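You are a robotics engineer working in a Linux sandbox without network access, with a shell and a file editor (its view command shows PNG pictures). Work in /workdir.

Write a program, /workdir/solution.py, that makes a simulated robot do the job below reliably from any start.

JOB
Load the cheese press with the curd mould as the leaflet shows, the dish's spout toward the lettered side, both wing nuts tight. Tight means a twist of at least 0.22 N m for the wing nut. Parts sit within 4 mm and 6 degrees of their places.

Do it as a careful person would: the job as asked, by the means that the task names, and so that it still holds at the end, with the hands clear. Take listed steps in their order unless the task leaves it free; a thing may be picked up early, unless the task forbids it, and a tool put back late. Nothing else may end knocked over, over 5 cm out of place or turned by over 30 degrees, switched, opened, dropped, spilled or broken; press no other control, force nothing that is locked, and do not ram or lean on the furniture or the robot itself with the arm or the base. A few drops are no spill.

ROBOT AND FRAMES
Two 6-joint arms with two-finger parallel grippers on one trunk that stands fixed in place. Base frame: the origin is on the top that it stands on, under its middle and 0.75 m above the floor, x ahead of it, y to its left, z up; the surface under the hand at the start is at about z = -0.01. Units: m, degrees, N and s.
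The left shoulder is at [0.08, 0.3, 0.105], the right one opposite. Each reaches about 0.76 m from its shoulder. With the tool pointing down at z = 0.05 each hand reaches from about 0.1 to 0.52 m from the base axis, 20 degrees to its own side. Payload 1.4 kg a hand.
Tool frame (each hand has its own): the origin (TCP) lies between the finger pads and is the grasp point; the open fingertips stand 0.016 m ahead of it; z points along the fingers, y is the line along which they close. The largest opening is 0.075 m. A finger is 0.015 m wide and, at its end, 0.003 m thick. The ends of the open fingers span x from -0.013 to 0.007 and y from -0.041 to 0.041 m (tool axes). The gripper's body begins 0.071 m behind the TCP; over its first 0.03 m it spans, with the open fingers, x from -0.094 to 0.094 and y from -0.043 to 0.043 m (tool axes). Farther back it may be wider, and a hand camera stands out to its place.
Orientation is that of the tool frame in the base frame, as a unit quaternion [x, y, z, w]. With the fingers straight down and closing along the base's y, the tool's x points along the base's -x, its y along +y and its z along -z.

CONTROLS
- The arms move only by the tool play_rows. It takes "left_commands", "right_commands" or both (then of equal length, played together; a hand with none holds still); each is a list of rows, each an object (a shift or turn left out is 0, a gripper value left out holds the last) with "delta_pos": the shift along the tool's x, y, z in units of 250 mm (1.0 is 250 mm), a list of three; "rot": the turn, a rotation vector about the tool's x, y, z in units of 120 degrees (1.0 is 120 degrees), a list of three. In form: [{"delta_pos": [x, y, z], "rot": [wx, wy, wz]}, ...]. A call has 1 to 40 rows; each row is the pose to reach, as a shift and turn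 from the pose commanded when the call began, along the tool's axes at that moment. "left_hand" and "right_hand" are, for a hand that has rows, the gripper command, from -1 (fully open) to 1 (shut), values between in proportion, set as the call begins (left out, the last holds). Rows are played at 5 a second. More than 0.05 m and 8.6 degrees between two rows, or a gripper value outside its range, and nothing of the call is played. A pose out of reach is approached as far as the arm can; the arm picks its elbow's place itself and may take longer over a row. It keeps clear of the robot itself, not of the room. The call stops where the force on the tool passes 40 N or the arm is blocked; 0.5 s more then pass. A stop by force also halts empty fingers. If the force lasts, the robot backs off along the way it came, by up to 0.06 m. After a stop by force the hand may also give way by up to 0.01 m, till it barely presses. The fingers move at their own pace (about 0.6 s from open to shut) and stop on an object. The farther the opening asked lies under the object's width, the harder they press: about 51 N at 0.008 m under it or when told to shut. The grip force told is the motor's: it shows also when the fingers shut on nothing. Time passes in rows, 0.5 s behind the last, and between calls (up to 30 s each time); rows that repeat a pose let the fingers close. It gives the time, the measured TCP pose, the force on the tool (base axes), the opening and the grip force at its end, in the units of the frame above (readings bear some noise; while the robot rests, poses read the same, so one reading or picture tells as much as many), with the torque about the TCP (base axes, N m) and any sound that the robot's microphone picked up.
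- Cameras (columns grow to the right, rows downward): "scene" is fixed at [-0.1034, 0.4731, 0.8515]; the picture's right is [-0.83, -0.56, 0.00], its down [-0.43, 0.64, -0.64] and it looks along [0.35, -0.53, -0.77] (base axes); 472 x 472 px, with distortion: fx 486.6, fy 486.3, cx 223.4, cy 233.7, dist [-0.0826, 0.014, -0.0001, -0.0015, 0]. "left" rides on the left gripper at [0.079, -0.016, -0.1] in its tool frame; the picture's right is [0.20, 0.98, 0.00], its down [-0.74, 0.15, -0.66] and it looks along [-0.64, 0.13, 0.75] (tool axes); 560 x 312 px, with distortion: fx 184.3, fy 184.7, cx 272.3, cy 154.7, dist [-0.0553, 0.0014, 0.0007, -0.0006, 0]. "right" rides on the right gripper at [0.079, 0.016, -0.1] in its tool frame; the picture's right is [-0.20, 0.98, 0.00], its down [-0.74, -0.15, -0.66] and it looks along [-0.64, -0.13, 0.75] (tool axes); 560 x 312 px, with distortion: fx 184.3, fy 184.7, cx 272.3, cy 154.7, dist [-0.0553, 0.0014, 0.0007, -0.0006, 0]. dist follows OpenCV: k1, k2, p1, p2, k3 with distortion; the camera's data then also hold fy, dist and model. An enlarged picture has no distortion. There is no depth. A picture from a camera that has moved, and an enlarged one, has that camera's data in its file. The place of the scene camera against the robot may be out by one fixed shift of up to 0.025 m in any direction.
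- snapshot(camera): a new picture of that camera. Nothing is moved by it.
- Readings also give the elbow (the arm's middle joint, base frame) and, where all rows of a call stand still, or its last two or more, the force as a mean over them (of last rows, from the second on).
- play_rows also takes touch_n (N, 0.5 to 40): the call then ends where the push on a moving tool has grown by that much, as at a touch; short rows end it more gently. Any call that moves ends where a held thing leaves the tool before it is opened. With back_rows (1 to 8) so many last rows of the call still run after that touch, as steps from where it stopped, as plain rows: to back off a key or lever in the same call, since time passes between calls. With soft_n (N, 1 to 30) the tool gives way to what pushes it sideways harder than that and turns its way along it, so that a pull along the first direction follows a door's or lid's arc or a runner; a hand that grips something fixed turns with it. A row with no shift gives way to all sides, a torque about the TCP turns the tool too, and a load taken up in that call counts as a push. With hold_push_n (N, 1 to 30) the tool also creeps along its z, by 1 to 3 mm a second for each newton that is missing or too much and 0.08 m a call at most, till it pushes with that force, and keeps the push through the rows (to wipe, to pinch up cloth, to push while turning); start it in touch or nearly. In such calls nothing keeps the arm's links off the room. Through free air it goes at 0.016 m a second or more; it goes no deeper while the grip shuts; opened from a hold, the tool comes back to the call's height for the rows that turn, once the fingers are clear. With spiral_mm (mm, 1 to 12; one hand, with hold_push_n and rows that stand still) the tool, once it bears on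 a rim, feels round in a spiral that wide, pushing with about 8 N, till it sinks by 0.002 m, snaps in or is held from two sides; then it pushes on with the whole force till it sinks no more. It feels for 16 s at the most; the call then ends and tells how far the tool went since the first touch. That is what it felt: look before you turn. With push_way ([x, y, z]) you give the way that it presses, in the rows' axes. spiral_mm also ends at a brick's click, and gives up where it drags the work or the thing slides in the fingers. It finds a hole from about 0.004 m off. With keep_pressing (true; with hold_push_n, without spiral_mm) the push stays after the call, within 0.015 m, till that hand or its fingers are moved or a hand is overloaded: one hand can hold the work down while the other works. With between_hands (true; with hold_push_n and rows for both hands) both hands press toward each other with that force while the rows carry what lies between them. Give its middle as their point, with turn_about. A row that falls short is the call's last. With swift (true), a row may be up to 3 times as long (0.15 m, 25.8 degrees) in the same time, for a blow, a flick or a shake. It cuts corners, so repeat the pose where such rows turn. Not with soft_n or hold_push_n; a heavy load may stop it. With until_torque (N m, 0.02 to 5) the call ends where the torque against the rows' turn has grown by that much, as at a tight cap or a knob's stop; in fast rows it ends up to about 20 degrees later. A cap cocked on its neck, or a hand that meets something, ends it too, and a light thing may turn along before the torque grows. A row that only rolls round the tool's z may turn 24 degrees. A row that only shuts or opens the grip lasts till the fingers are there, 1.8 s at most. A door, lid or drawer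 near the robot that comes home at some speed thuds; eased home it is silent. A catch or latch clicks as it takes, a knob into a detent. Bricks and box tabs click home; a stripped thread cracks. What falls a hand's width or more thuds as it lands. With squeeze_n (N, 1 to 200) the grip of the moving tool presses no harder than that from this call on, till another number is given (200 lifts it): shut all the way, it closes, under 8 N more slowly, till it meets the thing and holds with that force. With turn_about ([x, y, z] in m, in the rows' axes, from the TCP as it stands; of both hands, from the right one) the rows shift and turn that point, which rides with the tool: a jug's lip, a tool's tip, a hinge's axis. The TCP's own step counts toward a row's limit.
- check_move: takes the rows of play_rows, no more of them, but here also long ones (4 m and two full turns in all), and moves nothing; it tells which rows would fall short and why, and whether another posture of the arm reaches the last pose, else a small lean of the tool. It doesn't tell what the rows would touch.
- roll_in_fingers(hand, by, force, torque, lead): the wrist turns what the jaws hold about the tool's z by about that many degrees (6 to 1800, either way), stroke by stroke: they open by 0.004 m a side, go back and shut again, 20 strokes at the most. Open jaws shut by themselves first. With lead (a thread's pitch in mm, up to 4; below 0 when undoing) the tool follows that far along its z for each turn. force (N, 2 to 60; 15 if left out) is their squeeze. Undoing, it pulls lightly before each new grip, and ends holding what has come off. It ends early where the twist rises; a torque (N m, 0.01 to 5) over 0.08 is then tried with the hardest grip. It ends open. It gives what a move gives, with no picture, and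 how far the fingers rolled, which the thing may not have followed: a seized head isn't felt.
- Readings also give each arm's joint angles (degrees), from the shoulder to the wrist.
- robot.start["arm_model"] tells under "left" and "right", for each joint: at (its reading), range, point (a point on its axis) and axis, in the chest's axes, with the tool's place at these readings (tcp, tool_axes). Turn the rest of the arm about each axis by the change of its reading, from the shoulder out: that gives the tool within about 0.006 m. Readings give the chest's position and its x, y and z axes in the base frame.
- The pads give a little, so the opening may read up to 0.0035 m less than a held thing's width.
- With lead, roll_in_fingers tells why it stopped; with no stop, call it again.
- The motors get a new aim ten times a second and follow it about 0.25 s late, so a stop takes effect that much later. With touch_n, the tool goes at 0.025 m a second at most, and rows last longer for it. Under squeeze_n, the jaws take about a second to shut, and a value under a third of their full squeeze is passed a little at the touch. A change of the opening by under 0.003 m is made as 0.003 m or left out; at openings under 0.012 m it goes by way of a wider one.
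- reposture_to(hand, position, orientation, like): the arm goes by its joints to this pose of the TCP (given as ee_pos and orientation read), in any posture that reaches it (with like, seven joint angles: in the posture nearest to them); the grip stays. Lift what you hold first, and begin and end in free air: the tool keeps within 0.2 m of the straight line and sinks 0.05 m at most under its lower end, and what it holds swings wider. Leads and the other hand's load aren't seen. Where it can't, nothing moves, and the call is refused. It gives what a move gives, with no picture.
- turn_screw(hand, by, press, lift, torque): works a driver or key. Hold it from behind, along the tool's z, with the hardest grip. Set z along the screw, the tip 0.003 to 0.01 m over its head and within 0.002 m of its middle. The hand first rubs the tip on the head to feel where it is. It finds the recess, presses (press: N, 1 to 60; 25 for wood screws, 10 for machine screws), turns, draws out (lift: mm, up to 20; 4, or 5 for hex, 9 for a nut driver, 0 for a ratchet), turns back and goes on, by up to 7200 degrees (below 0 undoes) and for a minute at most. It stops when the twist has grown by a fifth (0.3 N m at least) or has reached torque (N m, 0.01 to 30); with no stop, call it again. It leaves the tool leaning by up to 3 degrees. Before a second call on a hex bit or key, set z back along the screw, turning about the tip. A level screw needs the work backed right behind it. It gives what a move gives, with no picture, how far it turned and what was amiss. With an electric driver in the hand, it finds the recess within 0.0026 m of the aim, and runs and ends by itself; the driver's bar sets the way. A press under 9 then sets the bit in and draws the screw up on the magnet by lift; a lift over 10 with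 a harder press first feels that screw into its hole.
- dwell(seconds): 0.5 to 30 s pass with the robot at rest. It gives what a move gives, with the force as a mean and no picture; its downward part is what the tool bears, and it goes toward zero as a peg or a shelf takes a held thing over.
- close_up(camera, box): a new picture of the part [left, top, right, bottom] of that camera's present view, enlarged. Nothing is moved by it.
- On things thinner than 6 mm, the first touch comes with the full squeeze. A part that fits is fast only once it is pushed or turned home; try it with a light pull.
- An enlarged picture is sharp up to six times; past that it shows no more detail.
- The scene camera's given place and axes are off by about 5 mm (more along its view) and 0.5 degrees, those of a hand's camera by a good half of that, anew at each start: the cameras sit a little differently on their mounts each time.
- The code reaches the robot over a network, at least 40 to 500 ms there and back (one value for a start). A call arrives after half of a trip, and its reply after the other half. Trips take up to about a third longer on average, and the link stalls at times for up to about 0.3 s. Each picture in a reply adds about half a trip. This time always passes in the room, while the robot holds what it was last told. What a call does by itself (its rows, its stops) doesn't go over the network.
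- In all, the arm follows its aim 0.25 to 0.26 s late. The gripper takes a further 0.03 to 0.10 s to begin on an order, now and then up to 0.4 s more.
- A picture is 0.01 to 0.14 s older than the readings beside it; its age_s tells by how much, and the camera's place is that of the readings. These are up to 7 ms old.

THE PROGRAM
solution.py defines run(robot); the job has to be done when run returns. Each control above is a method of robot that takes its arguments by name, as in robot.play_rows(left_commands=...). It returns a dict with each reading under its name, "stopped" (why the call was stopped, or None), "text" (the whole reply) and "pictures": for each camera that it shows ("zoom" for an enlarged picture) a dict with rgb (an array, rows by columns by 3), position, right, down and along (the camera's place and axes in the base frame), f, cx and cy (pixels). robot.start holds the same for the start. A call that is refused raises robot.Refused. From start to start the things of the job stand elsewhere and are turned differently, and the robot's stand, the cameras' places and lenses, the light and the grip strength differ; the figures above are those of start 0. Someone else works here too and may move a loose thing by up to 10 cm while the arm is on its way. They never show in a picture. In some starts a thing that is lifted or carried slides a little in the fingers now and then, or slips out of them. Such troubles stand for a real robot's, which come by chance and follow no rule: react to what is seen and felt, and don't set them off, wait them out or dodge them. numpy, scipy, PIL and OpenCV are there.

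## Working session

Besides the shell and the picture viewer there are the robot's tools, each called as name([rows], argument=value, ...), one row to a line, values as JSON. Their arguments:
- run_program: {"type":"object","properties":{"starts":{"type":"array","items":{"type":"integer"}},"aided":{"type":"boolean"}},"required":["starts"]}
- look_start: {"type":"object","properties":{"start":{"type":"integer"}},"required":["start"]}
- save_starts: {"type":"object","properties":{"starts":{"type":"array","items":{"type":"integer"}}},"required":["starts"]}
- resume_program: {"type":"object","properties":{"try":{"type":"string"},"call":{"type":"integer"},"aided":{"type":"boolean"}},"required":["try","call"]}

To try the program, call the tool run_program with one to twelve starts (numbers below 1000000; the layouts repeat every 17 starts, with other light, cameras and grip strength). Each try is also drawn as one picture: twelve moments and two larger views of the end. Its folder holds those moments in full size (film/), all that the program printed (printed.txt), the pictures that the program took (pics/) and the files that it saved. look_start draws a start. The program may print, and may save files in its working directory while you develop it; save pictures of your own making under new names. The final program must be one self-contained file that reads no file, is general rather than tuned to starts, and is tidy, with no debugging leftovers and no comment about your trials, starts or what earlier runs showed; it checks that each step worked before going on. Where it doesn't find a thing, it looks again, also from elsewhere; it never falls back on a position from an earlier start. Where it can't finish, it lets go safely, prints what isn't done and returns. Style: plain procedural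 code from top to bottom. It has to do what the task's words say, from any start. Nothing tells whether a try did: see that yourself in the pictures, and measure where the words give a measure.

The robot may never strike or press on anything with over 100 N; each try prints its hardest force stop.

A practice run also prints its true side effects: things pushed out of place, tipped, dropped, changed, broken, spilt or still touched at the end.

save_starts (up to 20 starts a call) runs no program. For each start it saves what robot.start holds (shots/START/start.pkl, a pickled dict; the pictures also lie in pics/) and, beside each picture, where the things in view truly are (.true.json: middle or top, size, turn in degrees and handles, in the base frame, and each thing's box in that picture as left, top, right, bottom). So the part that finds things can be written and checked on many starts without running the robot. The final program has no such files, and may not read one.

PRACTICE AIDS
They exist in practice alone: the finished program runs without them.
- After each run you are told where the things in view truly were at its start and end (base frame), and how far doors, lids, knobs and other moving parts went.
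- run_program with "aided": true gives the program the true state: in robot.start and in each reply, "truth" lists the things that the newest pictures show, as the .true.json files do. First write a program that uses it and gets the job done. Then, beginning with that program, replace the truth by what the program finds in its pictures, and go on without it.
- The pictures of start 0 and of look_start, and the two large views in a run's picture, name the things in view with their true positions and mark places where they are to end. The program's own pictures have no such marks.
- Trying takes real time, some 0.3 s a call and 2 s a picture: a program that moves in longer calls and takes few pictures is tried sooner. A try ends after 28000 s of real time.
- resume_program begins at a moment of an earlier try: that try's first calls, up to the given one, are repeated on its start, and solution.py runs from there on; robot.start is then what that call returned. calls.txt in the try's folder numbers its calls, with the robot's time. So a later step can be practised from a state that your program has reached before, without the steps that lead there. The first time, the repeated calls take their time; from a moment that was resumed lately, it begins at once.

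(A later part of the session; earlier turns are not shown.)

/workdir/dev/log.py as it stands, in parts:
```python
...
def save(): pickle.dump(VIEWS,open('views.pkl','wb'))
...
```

View /workdir/runs/049_start109/film.png

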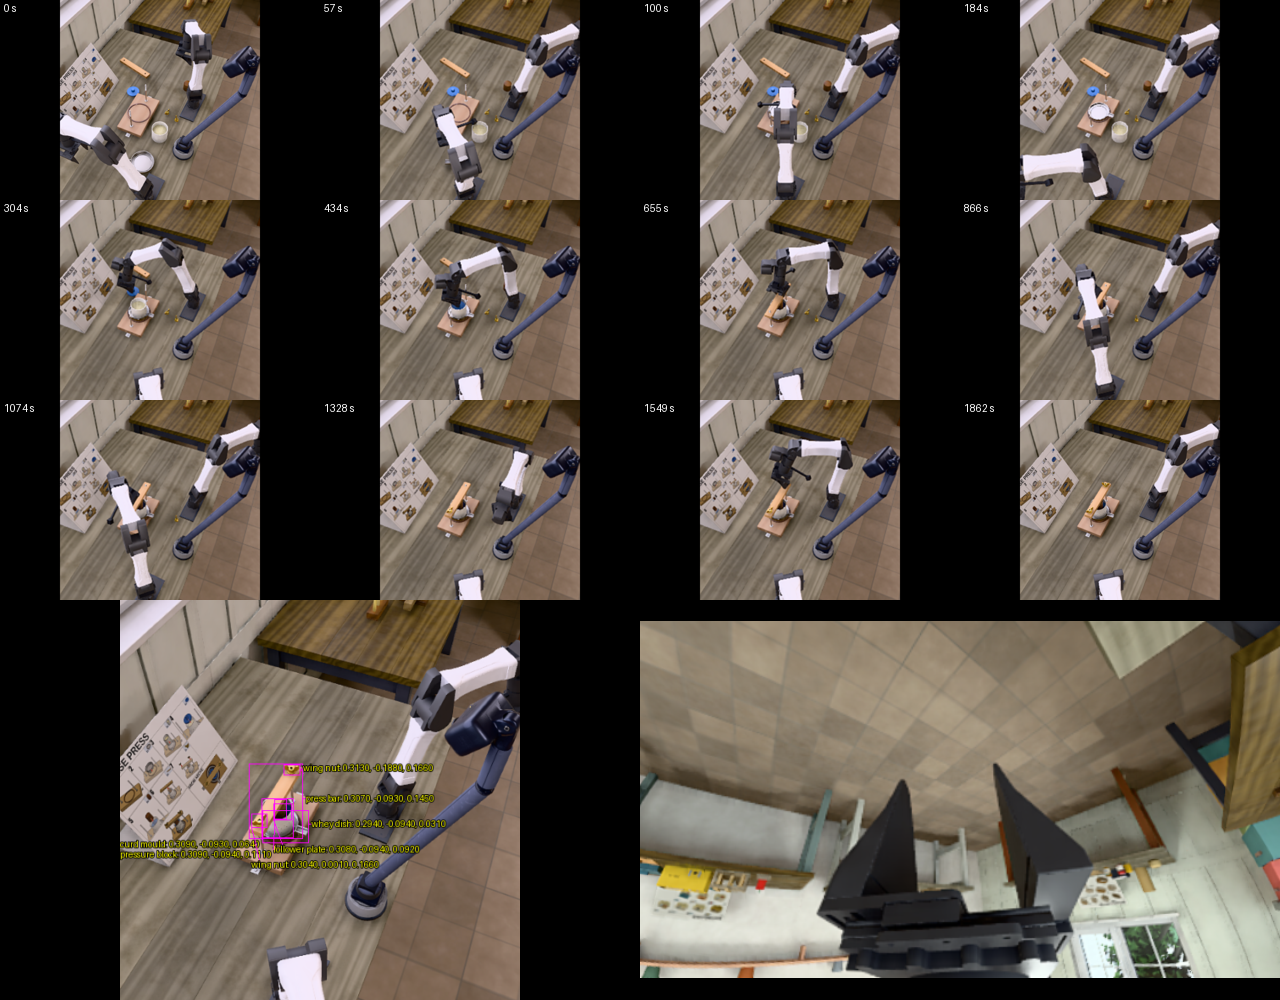

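```bash
cd /workdir && cat > /tmp/end049.py <<'E'
import numpy as np
R={
105:[(.255,-.287,.036,-89),(.268,-.287,.069),(.269,-.288,.097),(.269,-.287,.116),(.269,-.287,.15,91),(.27,-.382,.171),(.269,-.192,.171)],
106:[(.312,-.253,.035,-84),(.328,-.252,.068),(.327,-.253,.096),(.328,-.252,.115),(.327,-.252,.149,-84),(.338,-.346,.17),(.317,-.157,.17)],
107:[(.264,.31,.033,-97),(.278,.308,.066),(.279,.308,.094),(.279,.308,.113),(.278,.308,.146,-97),(.267,.214,.167),(.29,.403,.167)],
108:[(.287,-.109,.035,-94),(.301,-.109,.068),(.3,-.11,.096),(.301,-.109,.115),(.301,-.111,.149,-94),(.295,-.205,.17),(.309,-.016,.17)],
109:[(.294,-.094,.031,-87),(.309,-.093,.064),(.308,-.094,.092),(.309,-.094,.111),(.307,-.093,.145,-87),(.313,-.188,.166),(.304,.001,.166)],
110:[(.287,.078,.035,-92),(.302,.077,.068),(.302,.078,.095),(.302,.079,.114),(.301,.078,.148,89),(.304,.174,.169),(.299,-.016,.169)],
111:[(.28,.111,.035,-83),(.294,.114,.068),(.294,.114,.096),(.295,.114,.115),(.294,.115,.149,-84),(.285,.208,.169),(.305,.019,.169)],
112:[(.283,-.042,.031,-94),(.297,-.042,.064),(.297,-.041,.092),(.298,-.041,.111),(.299,-.043,.145,86),(.305,.051,.165),(.293,-.139,.166)],
113:[(.29,.024,.028,-90),(.305,.025,.061),(.304,.025,.089),(.303,.025,.108),(.303,.024,.142,89),(.303,-.071,.163),(.304,.119,.163)],
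114:[(.281,.055,.033,-91),(.297,.056,.066),(.296,.056,.094),(.295,.057,.113),(.294,.056,.147,89),(.296,.15,.167),(.294,-.04,.167)],
115:[(.294,.036,.031,-88),(.309,.037,.064),(.308,.037,.092),(.307,.037,.111),(.307,.038,.145,92),(.306,.132,.165),(.311,-.058,.166)],
116:[(.29,.015,.033,-92),(.305,.015,.066),(.305,.014,.094),(.306,.014,.113),(.305,.012,.147,88),(.308,.108,.168),(.302,-.082,.168)]}
for s,(d,m,f,b,bar,n1,n2) in R.items():
    n1,n2=np.array(n1),np.array(n2); c=(n1+n2)[:2]/2; u=(n1-n2)[:2]; u/=np.linalg.norm(u); u*=np.sign(u[1])
    x=np.array([u[1],-u[0]]); yaw=np.degrees(np.arctan2(u[1],u[0]))
    w=lambda a:(a+90)%180-90
    o=lambda p,k=0:1000*np.linalg.norm(np.array(p[:2])-c+k*x)
    print(s,'off mm dish %.1f mould %.1f foll %.1f block %.1f bar %.1f | deg dish %.1f bar %.1f | heights'%(o(d,.0145),o(m),o(f),o(b),o(bar),w(d[3]-yaw),w(bar[3]-yaw)),[round(1000*(p[2]-d[2])) for p in (m,f,b,bar,n1,n2)])
E
python3 /tmp/end049.py; ls runs/049_start116/pics | head -12; ls runs/049_start116/pics | wc -l; cat runs/049_start116/pics/$(ls runs/049_start116/pics | grep json | sed -n 20p) | head -c 900; echo; cut -d' ' -f4- runs/049_start*/calls.txt | sort | uniq -c
```

```text
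105 off mm dish 0.1 mould 1.5 foll 1.1 block 0.5 bar 0.5 | deg dish 0.7 bar 0.7 | heights [33, 61, 80, 114, 135, 135]
106 off mm dish 1.1 mould 0.7 foll 1.6 block 0.7 bar 0.7 | deg dish -0.3 bar -0.3 | heights [33, 61, 80, 114, 135, 135]
107 off mm dish 0.3 mould 0.7 foll 0.7 block 0.7 bar 0.7 | deg dish -0.1 bar -0.1 | heights [33, 61, 80, 113, 134, 134]
108 off mm dish 0.7 mould 1.8 foll 2.1 block 1.8 bar 1.1 | deg dish 0.2 bar 0.2 | heights [33, 61, 80, 114, 135, 135]
109 off mm dish 0.2 mould 0.7 foll 0.7 block 0.7 bar 1.6 | deg dish 0.3 bar 0.3 | heights [33, 61, 80, 114, 135, 135]
110 off mm dish 1.4 mould 2.1 foll 1.1 block 0.5 bar 1.1 | deg dish -0.5 bar 0.5 | heights [33, 60, 79, 113, 134, 134]
111 off mm dish 1.1 mould 1.1 foll 1.1 block 0.5 bar 1.8 | deg dish 1.0 bar -0.0 | heights [33, 61, 80, 114, 134, 134]
112 off mm dish 1.9 mould 2.8 foll 3.6 block 3.2 bar 1.0 | deg dish -0.4 bar -0.4 | heights [33, 61, 80, 114, 134, 135]
113 off mm dish 1.0 mould 1.8 foll 1.1 block 1.1 bar 0.5 | deg dish 0.3 bar -0.7 | heights [33, 61, 80, 114, 135, 135]
114 off mm dish 0.5 mould 2.2 foll 1.4 block 2.0 bar 1.4 | deg dish -0.4 bar -0.4 | heights [33, 61, 80, 114, 134, 134]
115 off mm dish 0.6 mould 0.5 foll 0.5 block 1.5 bar 1.8 | deg dish 0.5 bar 0.5 | heights [33, 61, 80, 114, 134, 135]
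116 off mm dish 1.6 mould 2.0 foll 1.0 block 1.4 bar 1.0 | deg dish -0.2 bar -0.2 | heights [33, 61, 80, 114, 135, 135]
000_left.json
000_left.png
000_right.json
000_right.png
000_scene.json
000_scene.png
009_scene.json
009_scene.png
010_zoom.json
010_zoom.png
011_scene.json
011_scene.png
548
{"position": [-0.7397, 0.9242, 1.205], "right": [-0.6816, -0.7318, 0.0], "down": [-0.4551, 0.4239, -0.783], "along": [0.573, -0.5337, -0.622], "f": 3605.3, "cx": -187.9, "cy": 177.3, "age_s": 0.093}
    118 check_move
   2734 close_up
   4665 play_rows
     32 reposture_to
     46 snapshot
```

```bash
cd /workdir && python3 - <<'E'
from PIL import Image, ImageDraw
import glob
ims=[]
for s in range(105,117):
    im=Image.open(sorted(glob.glob(f'runs/049_start{s}/film/*.png'))[-1]).convert('RGB')
    print(s,im.size)
    im=im.resize((470,470)); ImageDraw.Draw(im).text((5,5),str(s),fill='yellow'); ims.append(im)
W=Image.new('RGB',(470*4,470*3))
for i,im in enumerate(ims): W.paste(im,(470*(i%4),470*(i//4)))
W.save('/tmp/ends.png')
E
```

```text
105 (640, 400)
106 (640, 400)
107 (640, 400)
108 (640, 400)
109 (640, 400)
110 (640, 400)
111 (640, 400)
112 (640, 400)
113 (640, 400)
114 (640, 400)
115 (640, 400)
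116 (640, 400)
```

View /tmp/ends.png

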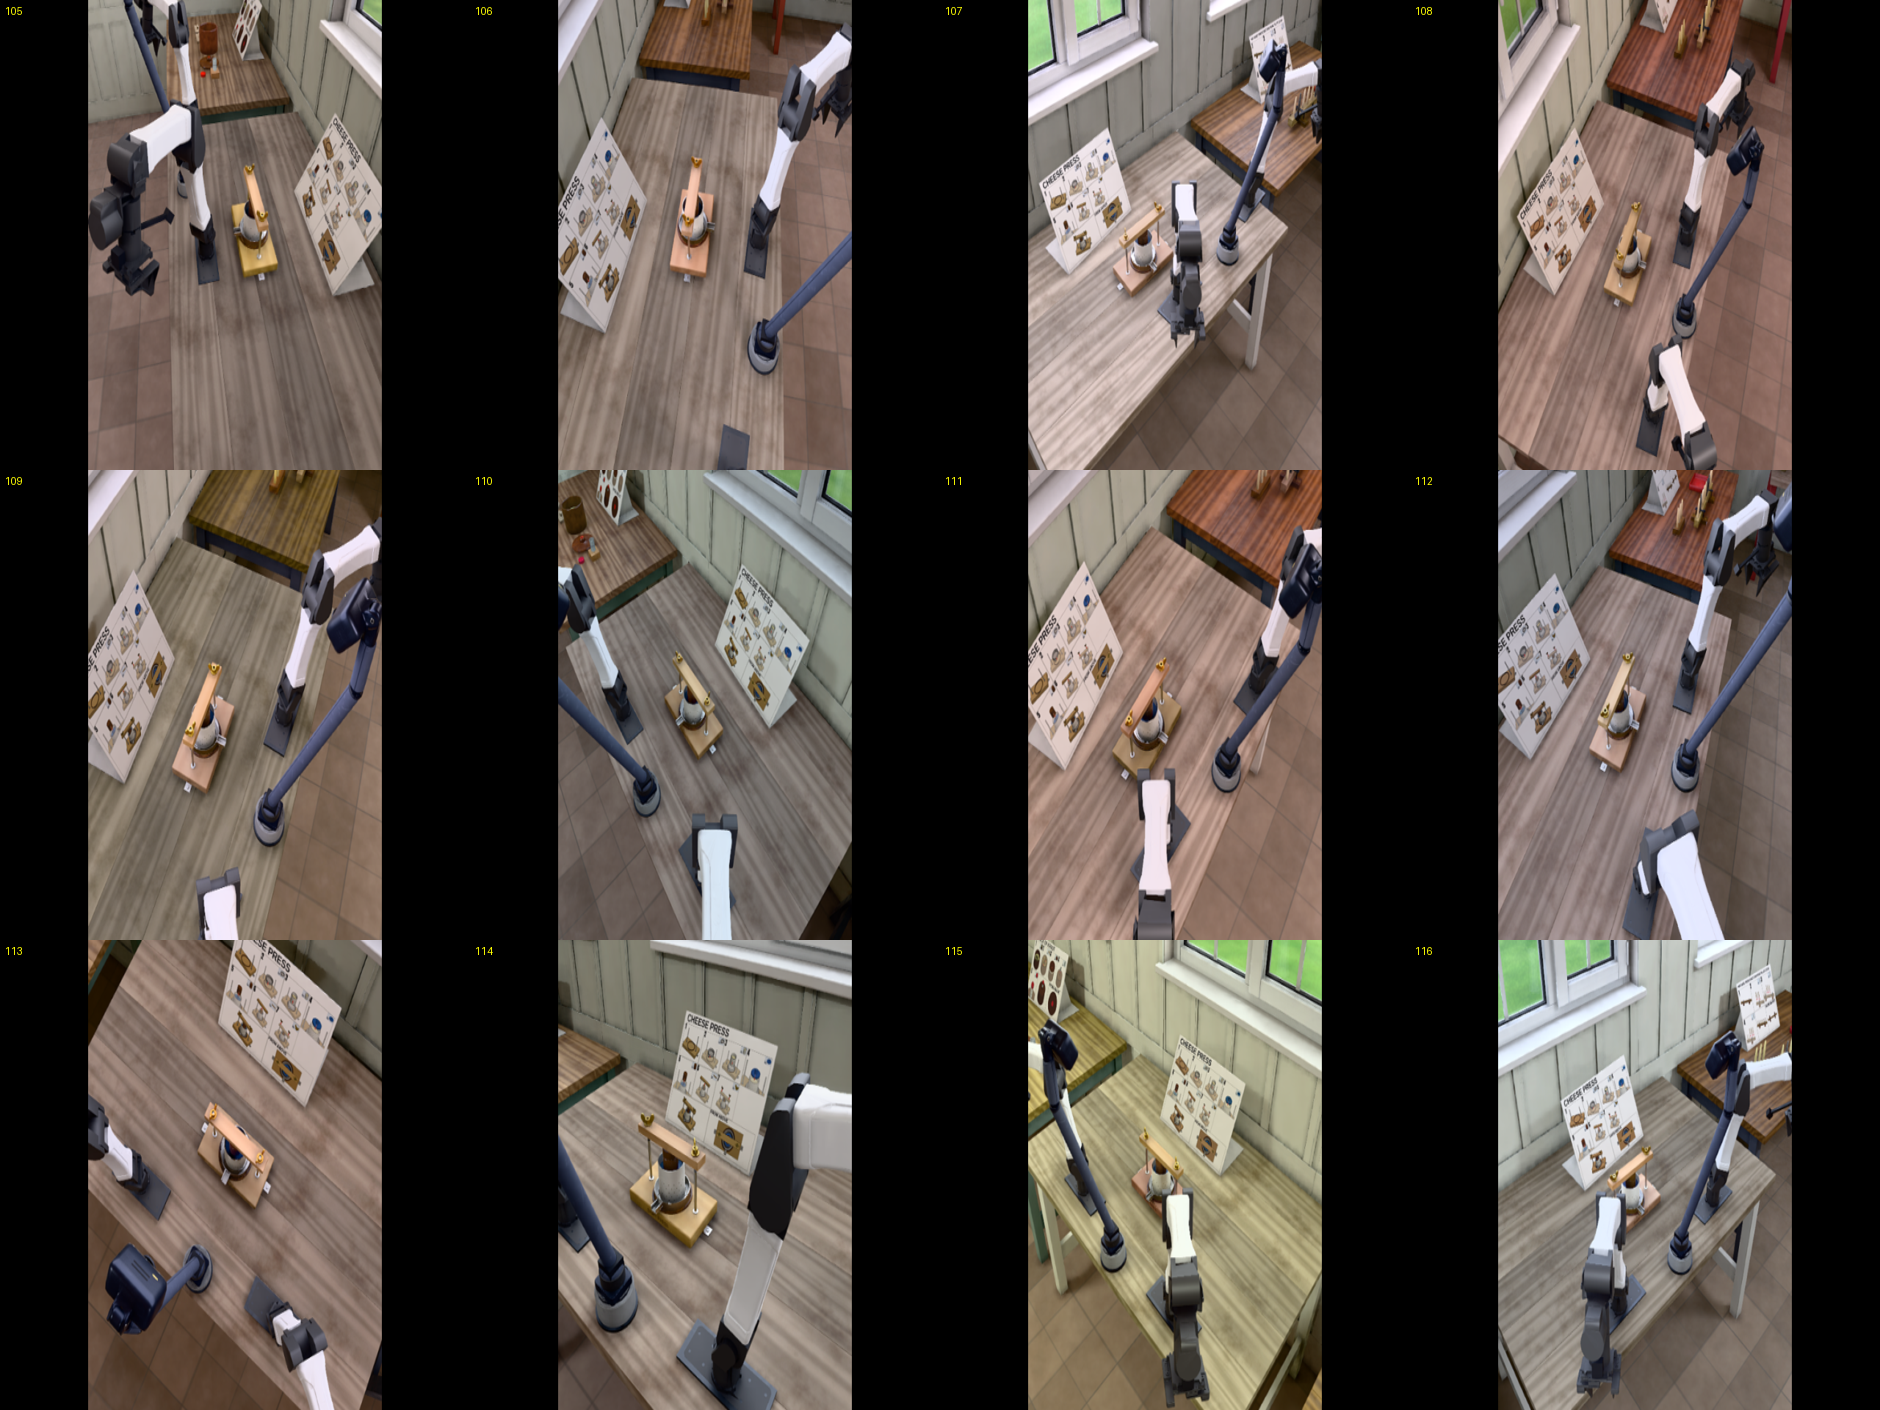

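```bash
cd /workdir && for s in $(seq 105 116); do echo "$s: takes $(grep check_move runs/049_start$s/calls.txt | awk '{printf "%s ",$1}') | snaps $(grep snapshot runs/049_start$s/calls.txt | awk '{printf "%s ",$1}')"; done; echo; grep -n '#' solution.py | cut -c1-170; echo; grep -n -i -E 'truth|open\(|pickle|debug|trial|print\(|sleep|import ' solution.py; sed -n 1,22p solution.py
```

```text
105: takes 20 63 96 140 189 237 370  | snaps 6 8 
106: takes 18 51 85 139 197 239 280 425  | snaps 5 7 
107: takes 42 71 106 140 188 238 417 419 449  | snaps 7 9 27 37 
108: takes 52 89 134 185 231 274 296 319 475  | snaps 6 8 27 34 47 281 293 316 
109: takes 20 71 111 170 188 232 276 453 455 457 459 482  | snaps 6 8 185 
110: takes 21 57 108 155 199 226 279 416  | snaps 7 9 223 
111: takes 31 63 97 143 202 247 396  | snaps 7 9 24 28 
112: takes 21 48 87 136 196 236 297 321 472  | snaps 7 9 
113: takes 21 54 89 100 102 110 130 186 235 287 328 381 521  | snaps 7 9 97 127 
114: takes 42 77 119 160 203 251 253 368  | snaps 6 8 21 27 38 39 
115: takes 22 58 101 178 220 262 264 266 268 270 272 274 276 290 294 296 298 300 322 468  | snaps 7 9 
116: takes 48 82 122 202 243 284 369 530  | snaps 7 9 24 28 39 43 

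15:# ---------------------------------------------------------------- frames
92:# ---------------------------------------------------------------- shapes
93:# A part's frame lies in the middle of its foot, z up. An edge is a set of rows
94:# (point, tangent, outward direction, radius, facing, light):
95:#   radius  above 0 for the axis of a round body whose two contours are meant
96:#   facing  1 or -1 if it shows only where its outward side faces the eye or faces away
97:#   light   1 or -1 if the outer or the inner side is known to be the lighter one
218:# A part that has fallen over counts as a kind of its own, with a level frame on the table. A turn about -y raises it.
271:# ---------------------------------------------------------------- pictures
273:ALL_OPEN = np.ones((1, 1), np.float32)  # the mask of a picture in which nothing is blanked out
466:# The height of each part's clearest level outline, and the turns that are searched.
519:# ---------------------------------------------------------------- the arms' reach
520:# The world's frame is the scene camera's, with the table at z = 0. ERRORS holds
521:# what is known of the robot's place in it, and for each arm of the shift and the
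522:# joint offsets in its readings; every fit in a hand camera's picture improves it.
551:        # Straight ahead of the shoulder, the readings place the fingertips well in spite of the offsets.
635:# ---------------------------------------------------------------- room to move
636:# A solid is a frame and an upright prism in it: the half sides a and b of its
637:# plan, the radius by which that is rounded outward, and its height.
653:MARGIN = 0.028  # the room that is kept on the way from place to place
816:    # A loose part may have been put anywhere since it was seen, so the way keeps above them all if it can.
831:        if room[0] < 0.008:  # out of a tight spot, a way that gets no tighter has to do
840:# ---------------------------------------------------------------- moving
843:FRICTION = np.array([0.5, 0.85, 0.95, 0.9, 0.65, 0.65])  # degrees by which a joint trails its aim
1025:# ---------------------------------------------------------------- looking
1227:# ---------------------------------------------------------------- finding things
1230:GIVEN_UP = []  # each part and place that has had to be forgotten
1231:PROPPED = 6  # a part tilted by more degrees than this is propped up on something
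1235:SURE = dict(dish=0.4, mould=0.5, follower=0.5, block=0.45, bar=0.68, nut=0.45)  # least share of edges found
1461:# ---------------------------------------------------------------- choosing a grip
1464:# What a part goes on, how high above that one's foot, and how far it slides down into or over it.
1469:# Where the fingertips take a part (they close along y), how far open they come, and how poor a choice that is.
1493:    rise = 0.001 / 30 if kind == 'nut' else 0  # per degree, so that the tips' corners clear the flange
1612:# ---------------------------------------------------------------- taking
1753:# ---------------------------------------------------------------- placing
1935:        # From over the seat, where the bar hides its rods, the press seems a little farther off than it is.
1963:            play = 0.0045 if name in ('mould', 'follower') else 0.003  # the block draws these two to the middle
2111:# ---------------------------------------------------------------- the wing nuts
2114:BITE = 0.0016  # how far a nut drops over its rod's end before the thread takes
2115:RUN_DOWN = 360 * (ROD_TOP - BITE - BAR_TOP) / PITCH  # degrees from there to the level bar
2116:TURNED = {}  # how many degrees each nut has gone since
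2118:ASKEW = 32  # degrees by which the wings may stand off the jaws' faces while these grip the hub
2119:# Twists in N m as read, with the wrist's friction of up to 0.15 in them.
2132:        # A rod's end that is met lower than it seemed to be lies farther along the line of sight.
2240:        # The shutting jaws square the nut to the nearest flats of its eight-sided hub.
2323:# ---------------------------------------------------------------- the job

7:from contextlib import suppress
8:from itertools import product
10:import cv2
11:import numpy as np
12:from scipy.spatial import ConvexHull
13:from scipy.spatial.transform import Rotation
2357:        print(f'Stopped, because {trouble}. Not done: {", ".join(undone)}.')
"""Loads the cheese press: dish, mould, follower, block, bar and two wing nuts.

Every part has a small model of its edges. The scene camera finds the parts on
the table; the hand cameras fit the models again from close by, so that each
grip and each placing is steered by what the hand itself sees.
"""
from contextlib import suppress
from itertools import product

import cv2
import numpy as np
from scipy.spatial import ConvexHull
from scipy.spatial.transform import Rotation

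# ---------------------------------------------------------------- frames

UP = np.array([0.0, 0.0, 1.0])
DOWN = np.diag([-1.0, 1.0, -1.0, 1.0])


def shift(x=0.0, y=0.0, z=0.0):
    T = np.eye(4)
```

```bash
cd /workdir && cat > tools/strip.py <<'E'
"""strip.py run_start:from-to ... : one row of pictures per range -> /tmp/a.png"""
import sys, glob, os
import numpy as np
from PIL import Image, ImageDraw
N, S = 10, 190
rows = []
for a in sys.argv[1:]:
    r, rng = a.split(':'); run, s = r.split('_'); lo, hi = map(int, rng.split('-'))
    fs = [f for f in sorted(glob.glob(f'runs/{run}_start{s}/pics/*.png')) if lo <= int(os.path.basename(f).split('_')[0]) <= hi]
    if len(fs) > N: fs = [fs[int(round(i))] for i in np.linspace(0, len(fs) - 1, N)]
    rows.append((s, fs))
W = Image.new('RGB', (N * S, S * len(rows)))
for j, (s, fs) in enumerate(rows):
    for i, f in enumerate(fs):
        im = Image.open(f).convert('RGB'); im.thumbnail((S - 2, S - 14)); W.paste(im, (i * S, j * S + 12))
        ImageDraw.Draw(W).text((i * S + 2, j * S), s + ':' + os.path.basename(f)[:-4], fill='yellow')
W.save('/tmp/a.png')
E
python3 tools/strip.py 049_108:274-325 049_109:172-192 049_110:201-228 049_113:89-110 049_113:112-134 049_106:205-240 049_112:262-322 049_116:300-370
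```

```text
(no output)
```

View /tmp/a.png

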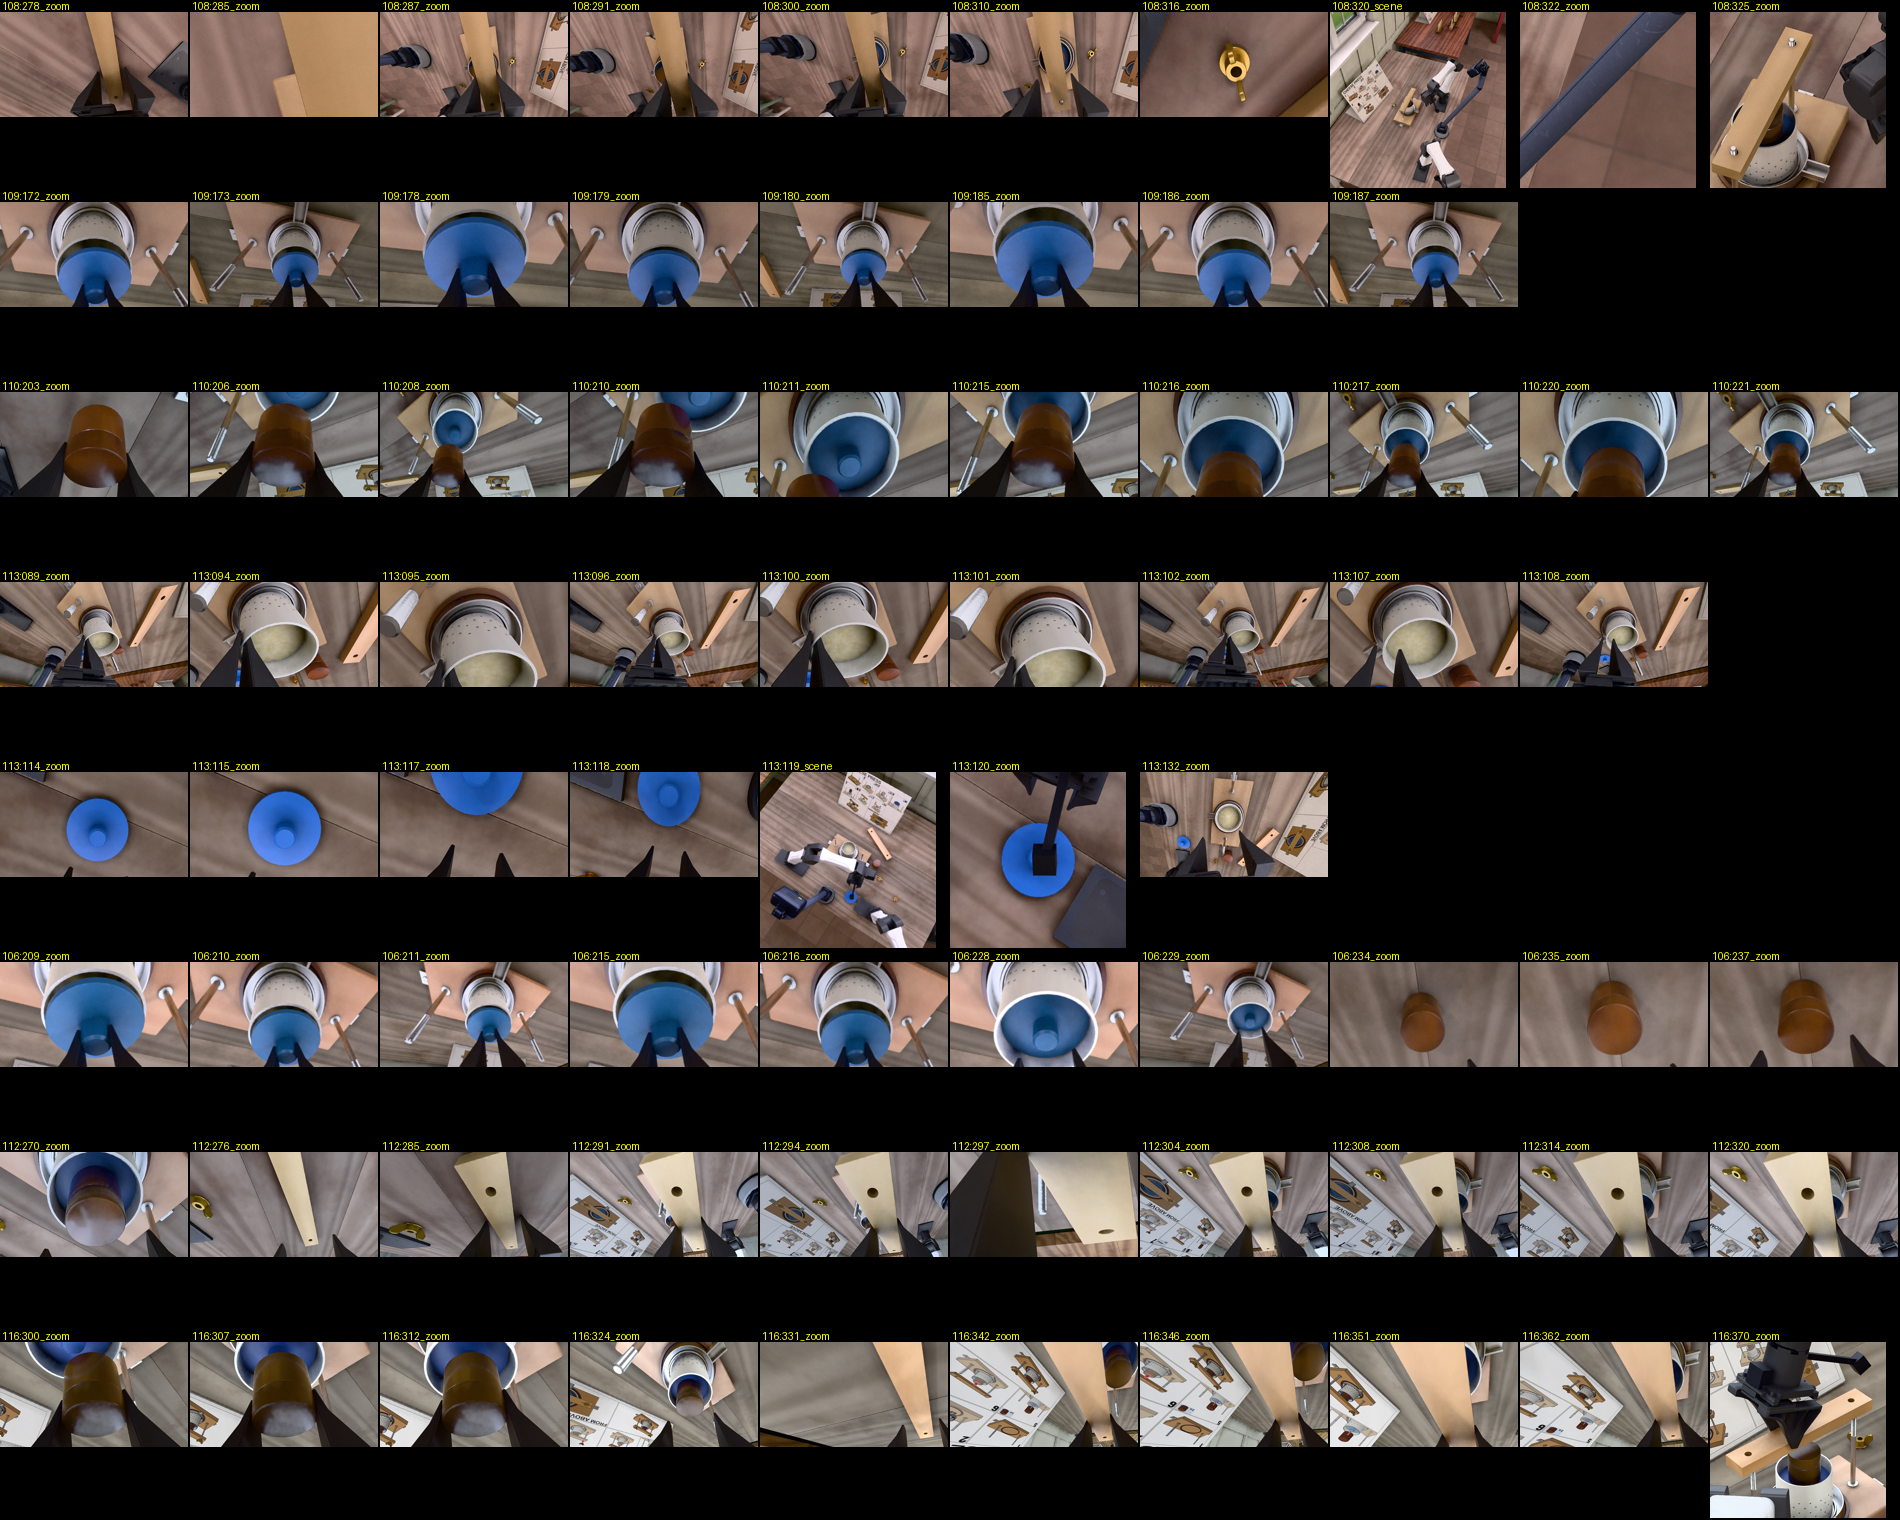

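```bash
cd /workdir && cat > tools/strip.py <<'E'
"""strip.py run_start:from-to (call numbers) ... : one row of pictures per range -> /tmp/a.png"""
import sys, glob, os
import numpy as np
from PIL import Image, ImageDraw
N, S, H = 11, 170, 135
rows = []
for a in sys.argv[1:]:
    r, rng = a.split(':'); run, s = r.split('_'); lo, hi = map(int, rng.split('-'))
    d = f'runs/{run}_start{s}'
    calls = [int(l.split()[0]) for l in open(d + '/calls.txt') if 'close_up' in l or 'snapshot' in l]
    fs = sorted((f for f in glob.glob(d + '/pics/*.png') if not os.path.basename(f).startswith('000')), key=lambda f: int(os.path.basename(f).split('_')[0]))
    if len(calls) != len(fs): print('mismatch', s, len(calls), len(fs))
    fs = [(c, f) for c, f in zip(calls, fs) if lo <= c <= hi]
    if len(fs) > N: fs = [fs[int(round(i))] for i in np.linspace(0, len(fs) - 1, N)]
    rows.append((s, fs))
W = Image.new('RGB', (N * S, H * len(rows)))
for j, (s, fs) in enumerate(rows):
    for i, (c, f) in enumerate(fs):
        im = Image.open(f).convert('RGB'); im.thumbnail((S - 2, H - 14)); W.paste(im, (i * S, j * H + 12))
        ImageDraw.Draw(W).text((i * S + 2, j * H), f'{s}: call {c}', fill='yellow')
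W.save('/tmp/a.png')
E
python3 tools/strip.py 049_108:274-296 049_108:296-332 049_109:170-194 049_110:199-230 049_113:89-110 049_113:110-136 049_106:85-139 049_106:139-239 049_112:297-335 049_115:276-335 049_116:284-372
```

```text
(no output)
```

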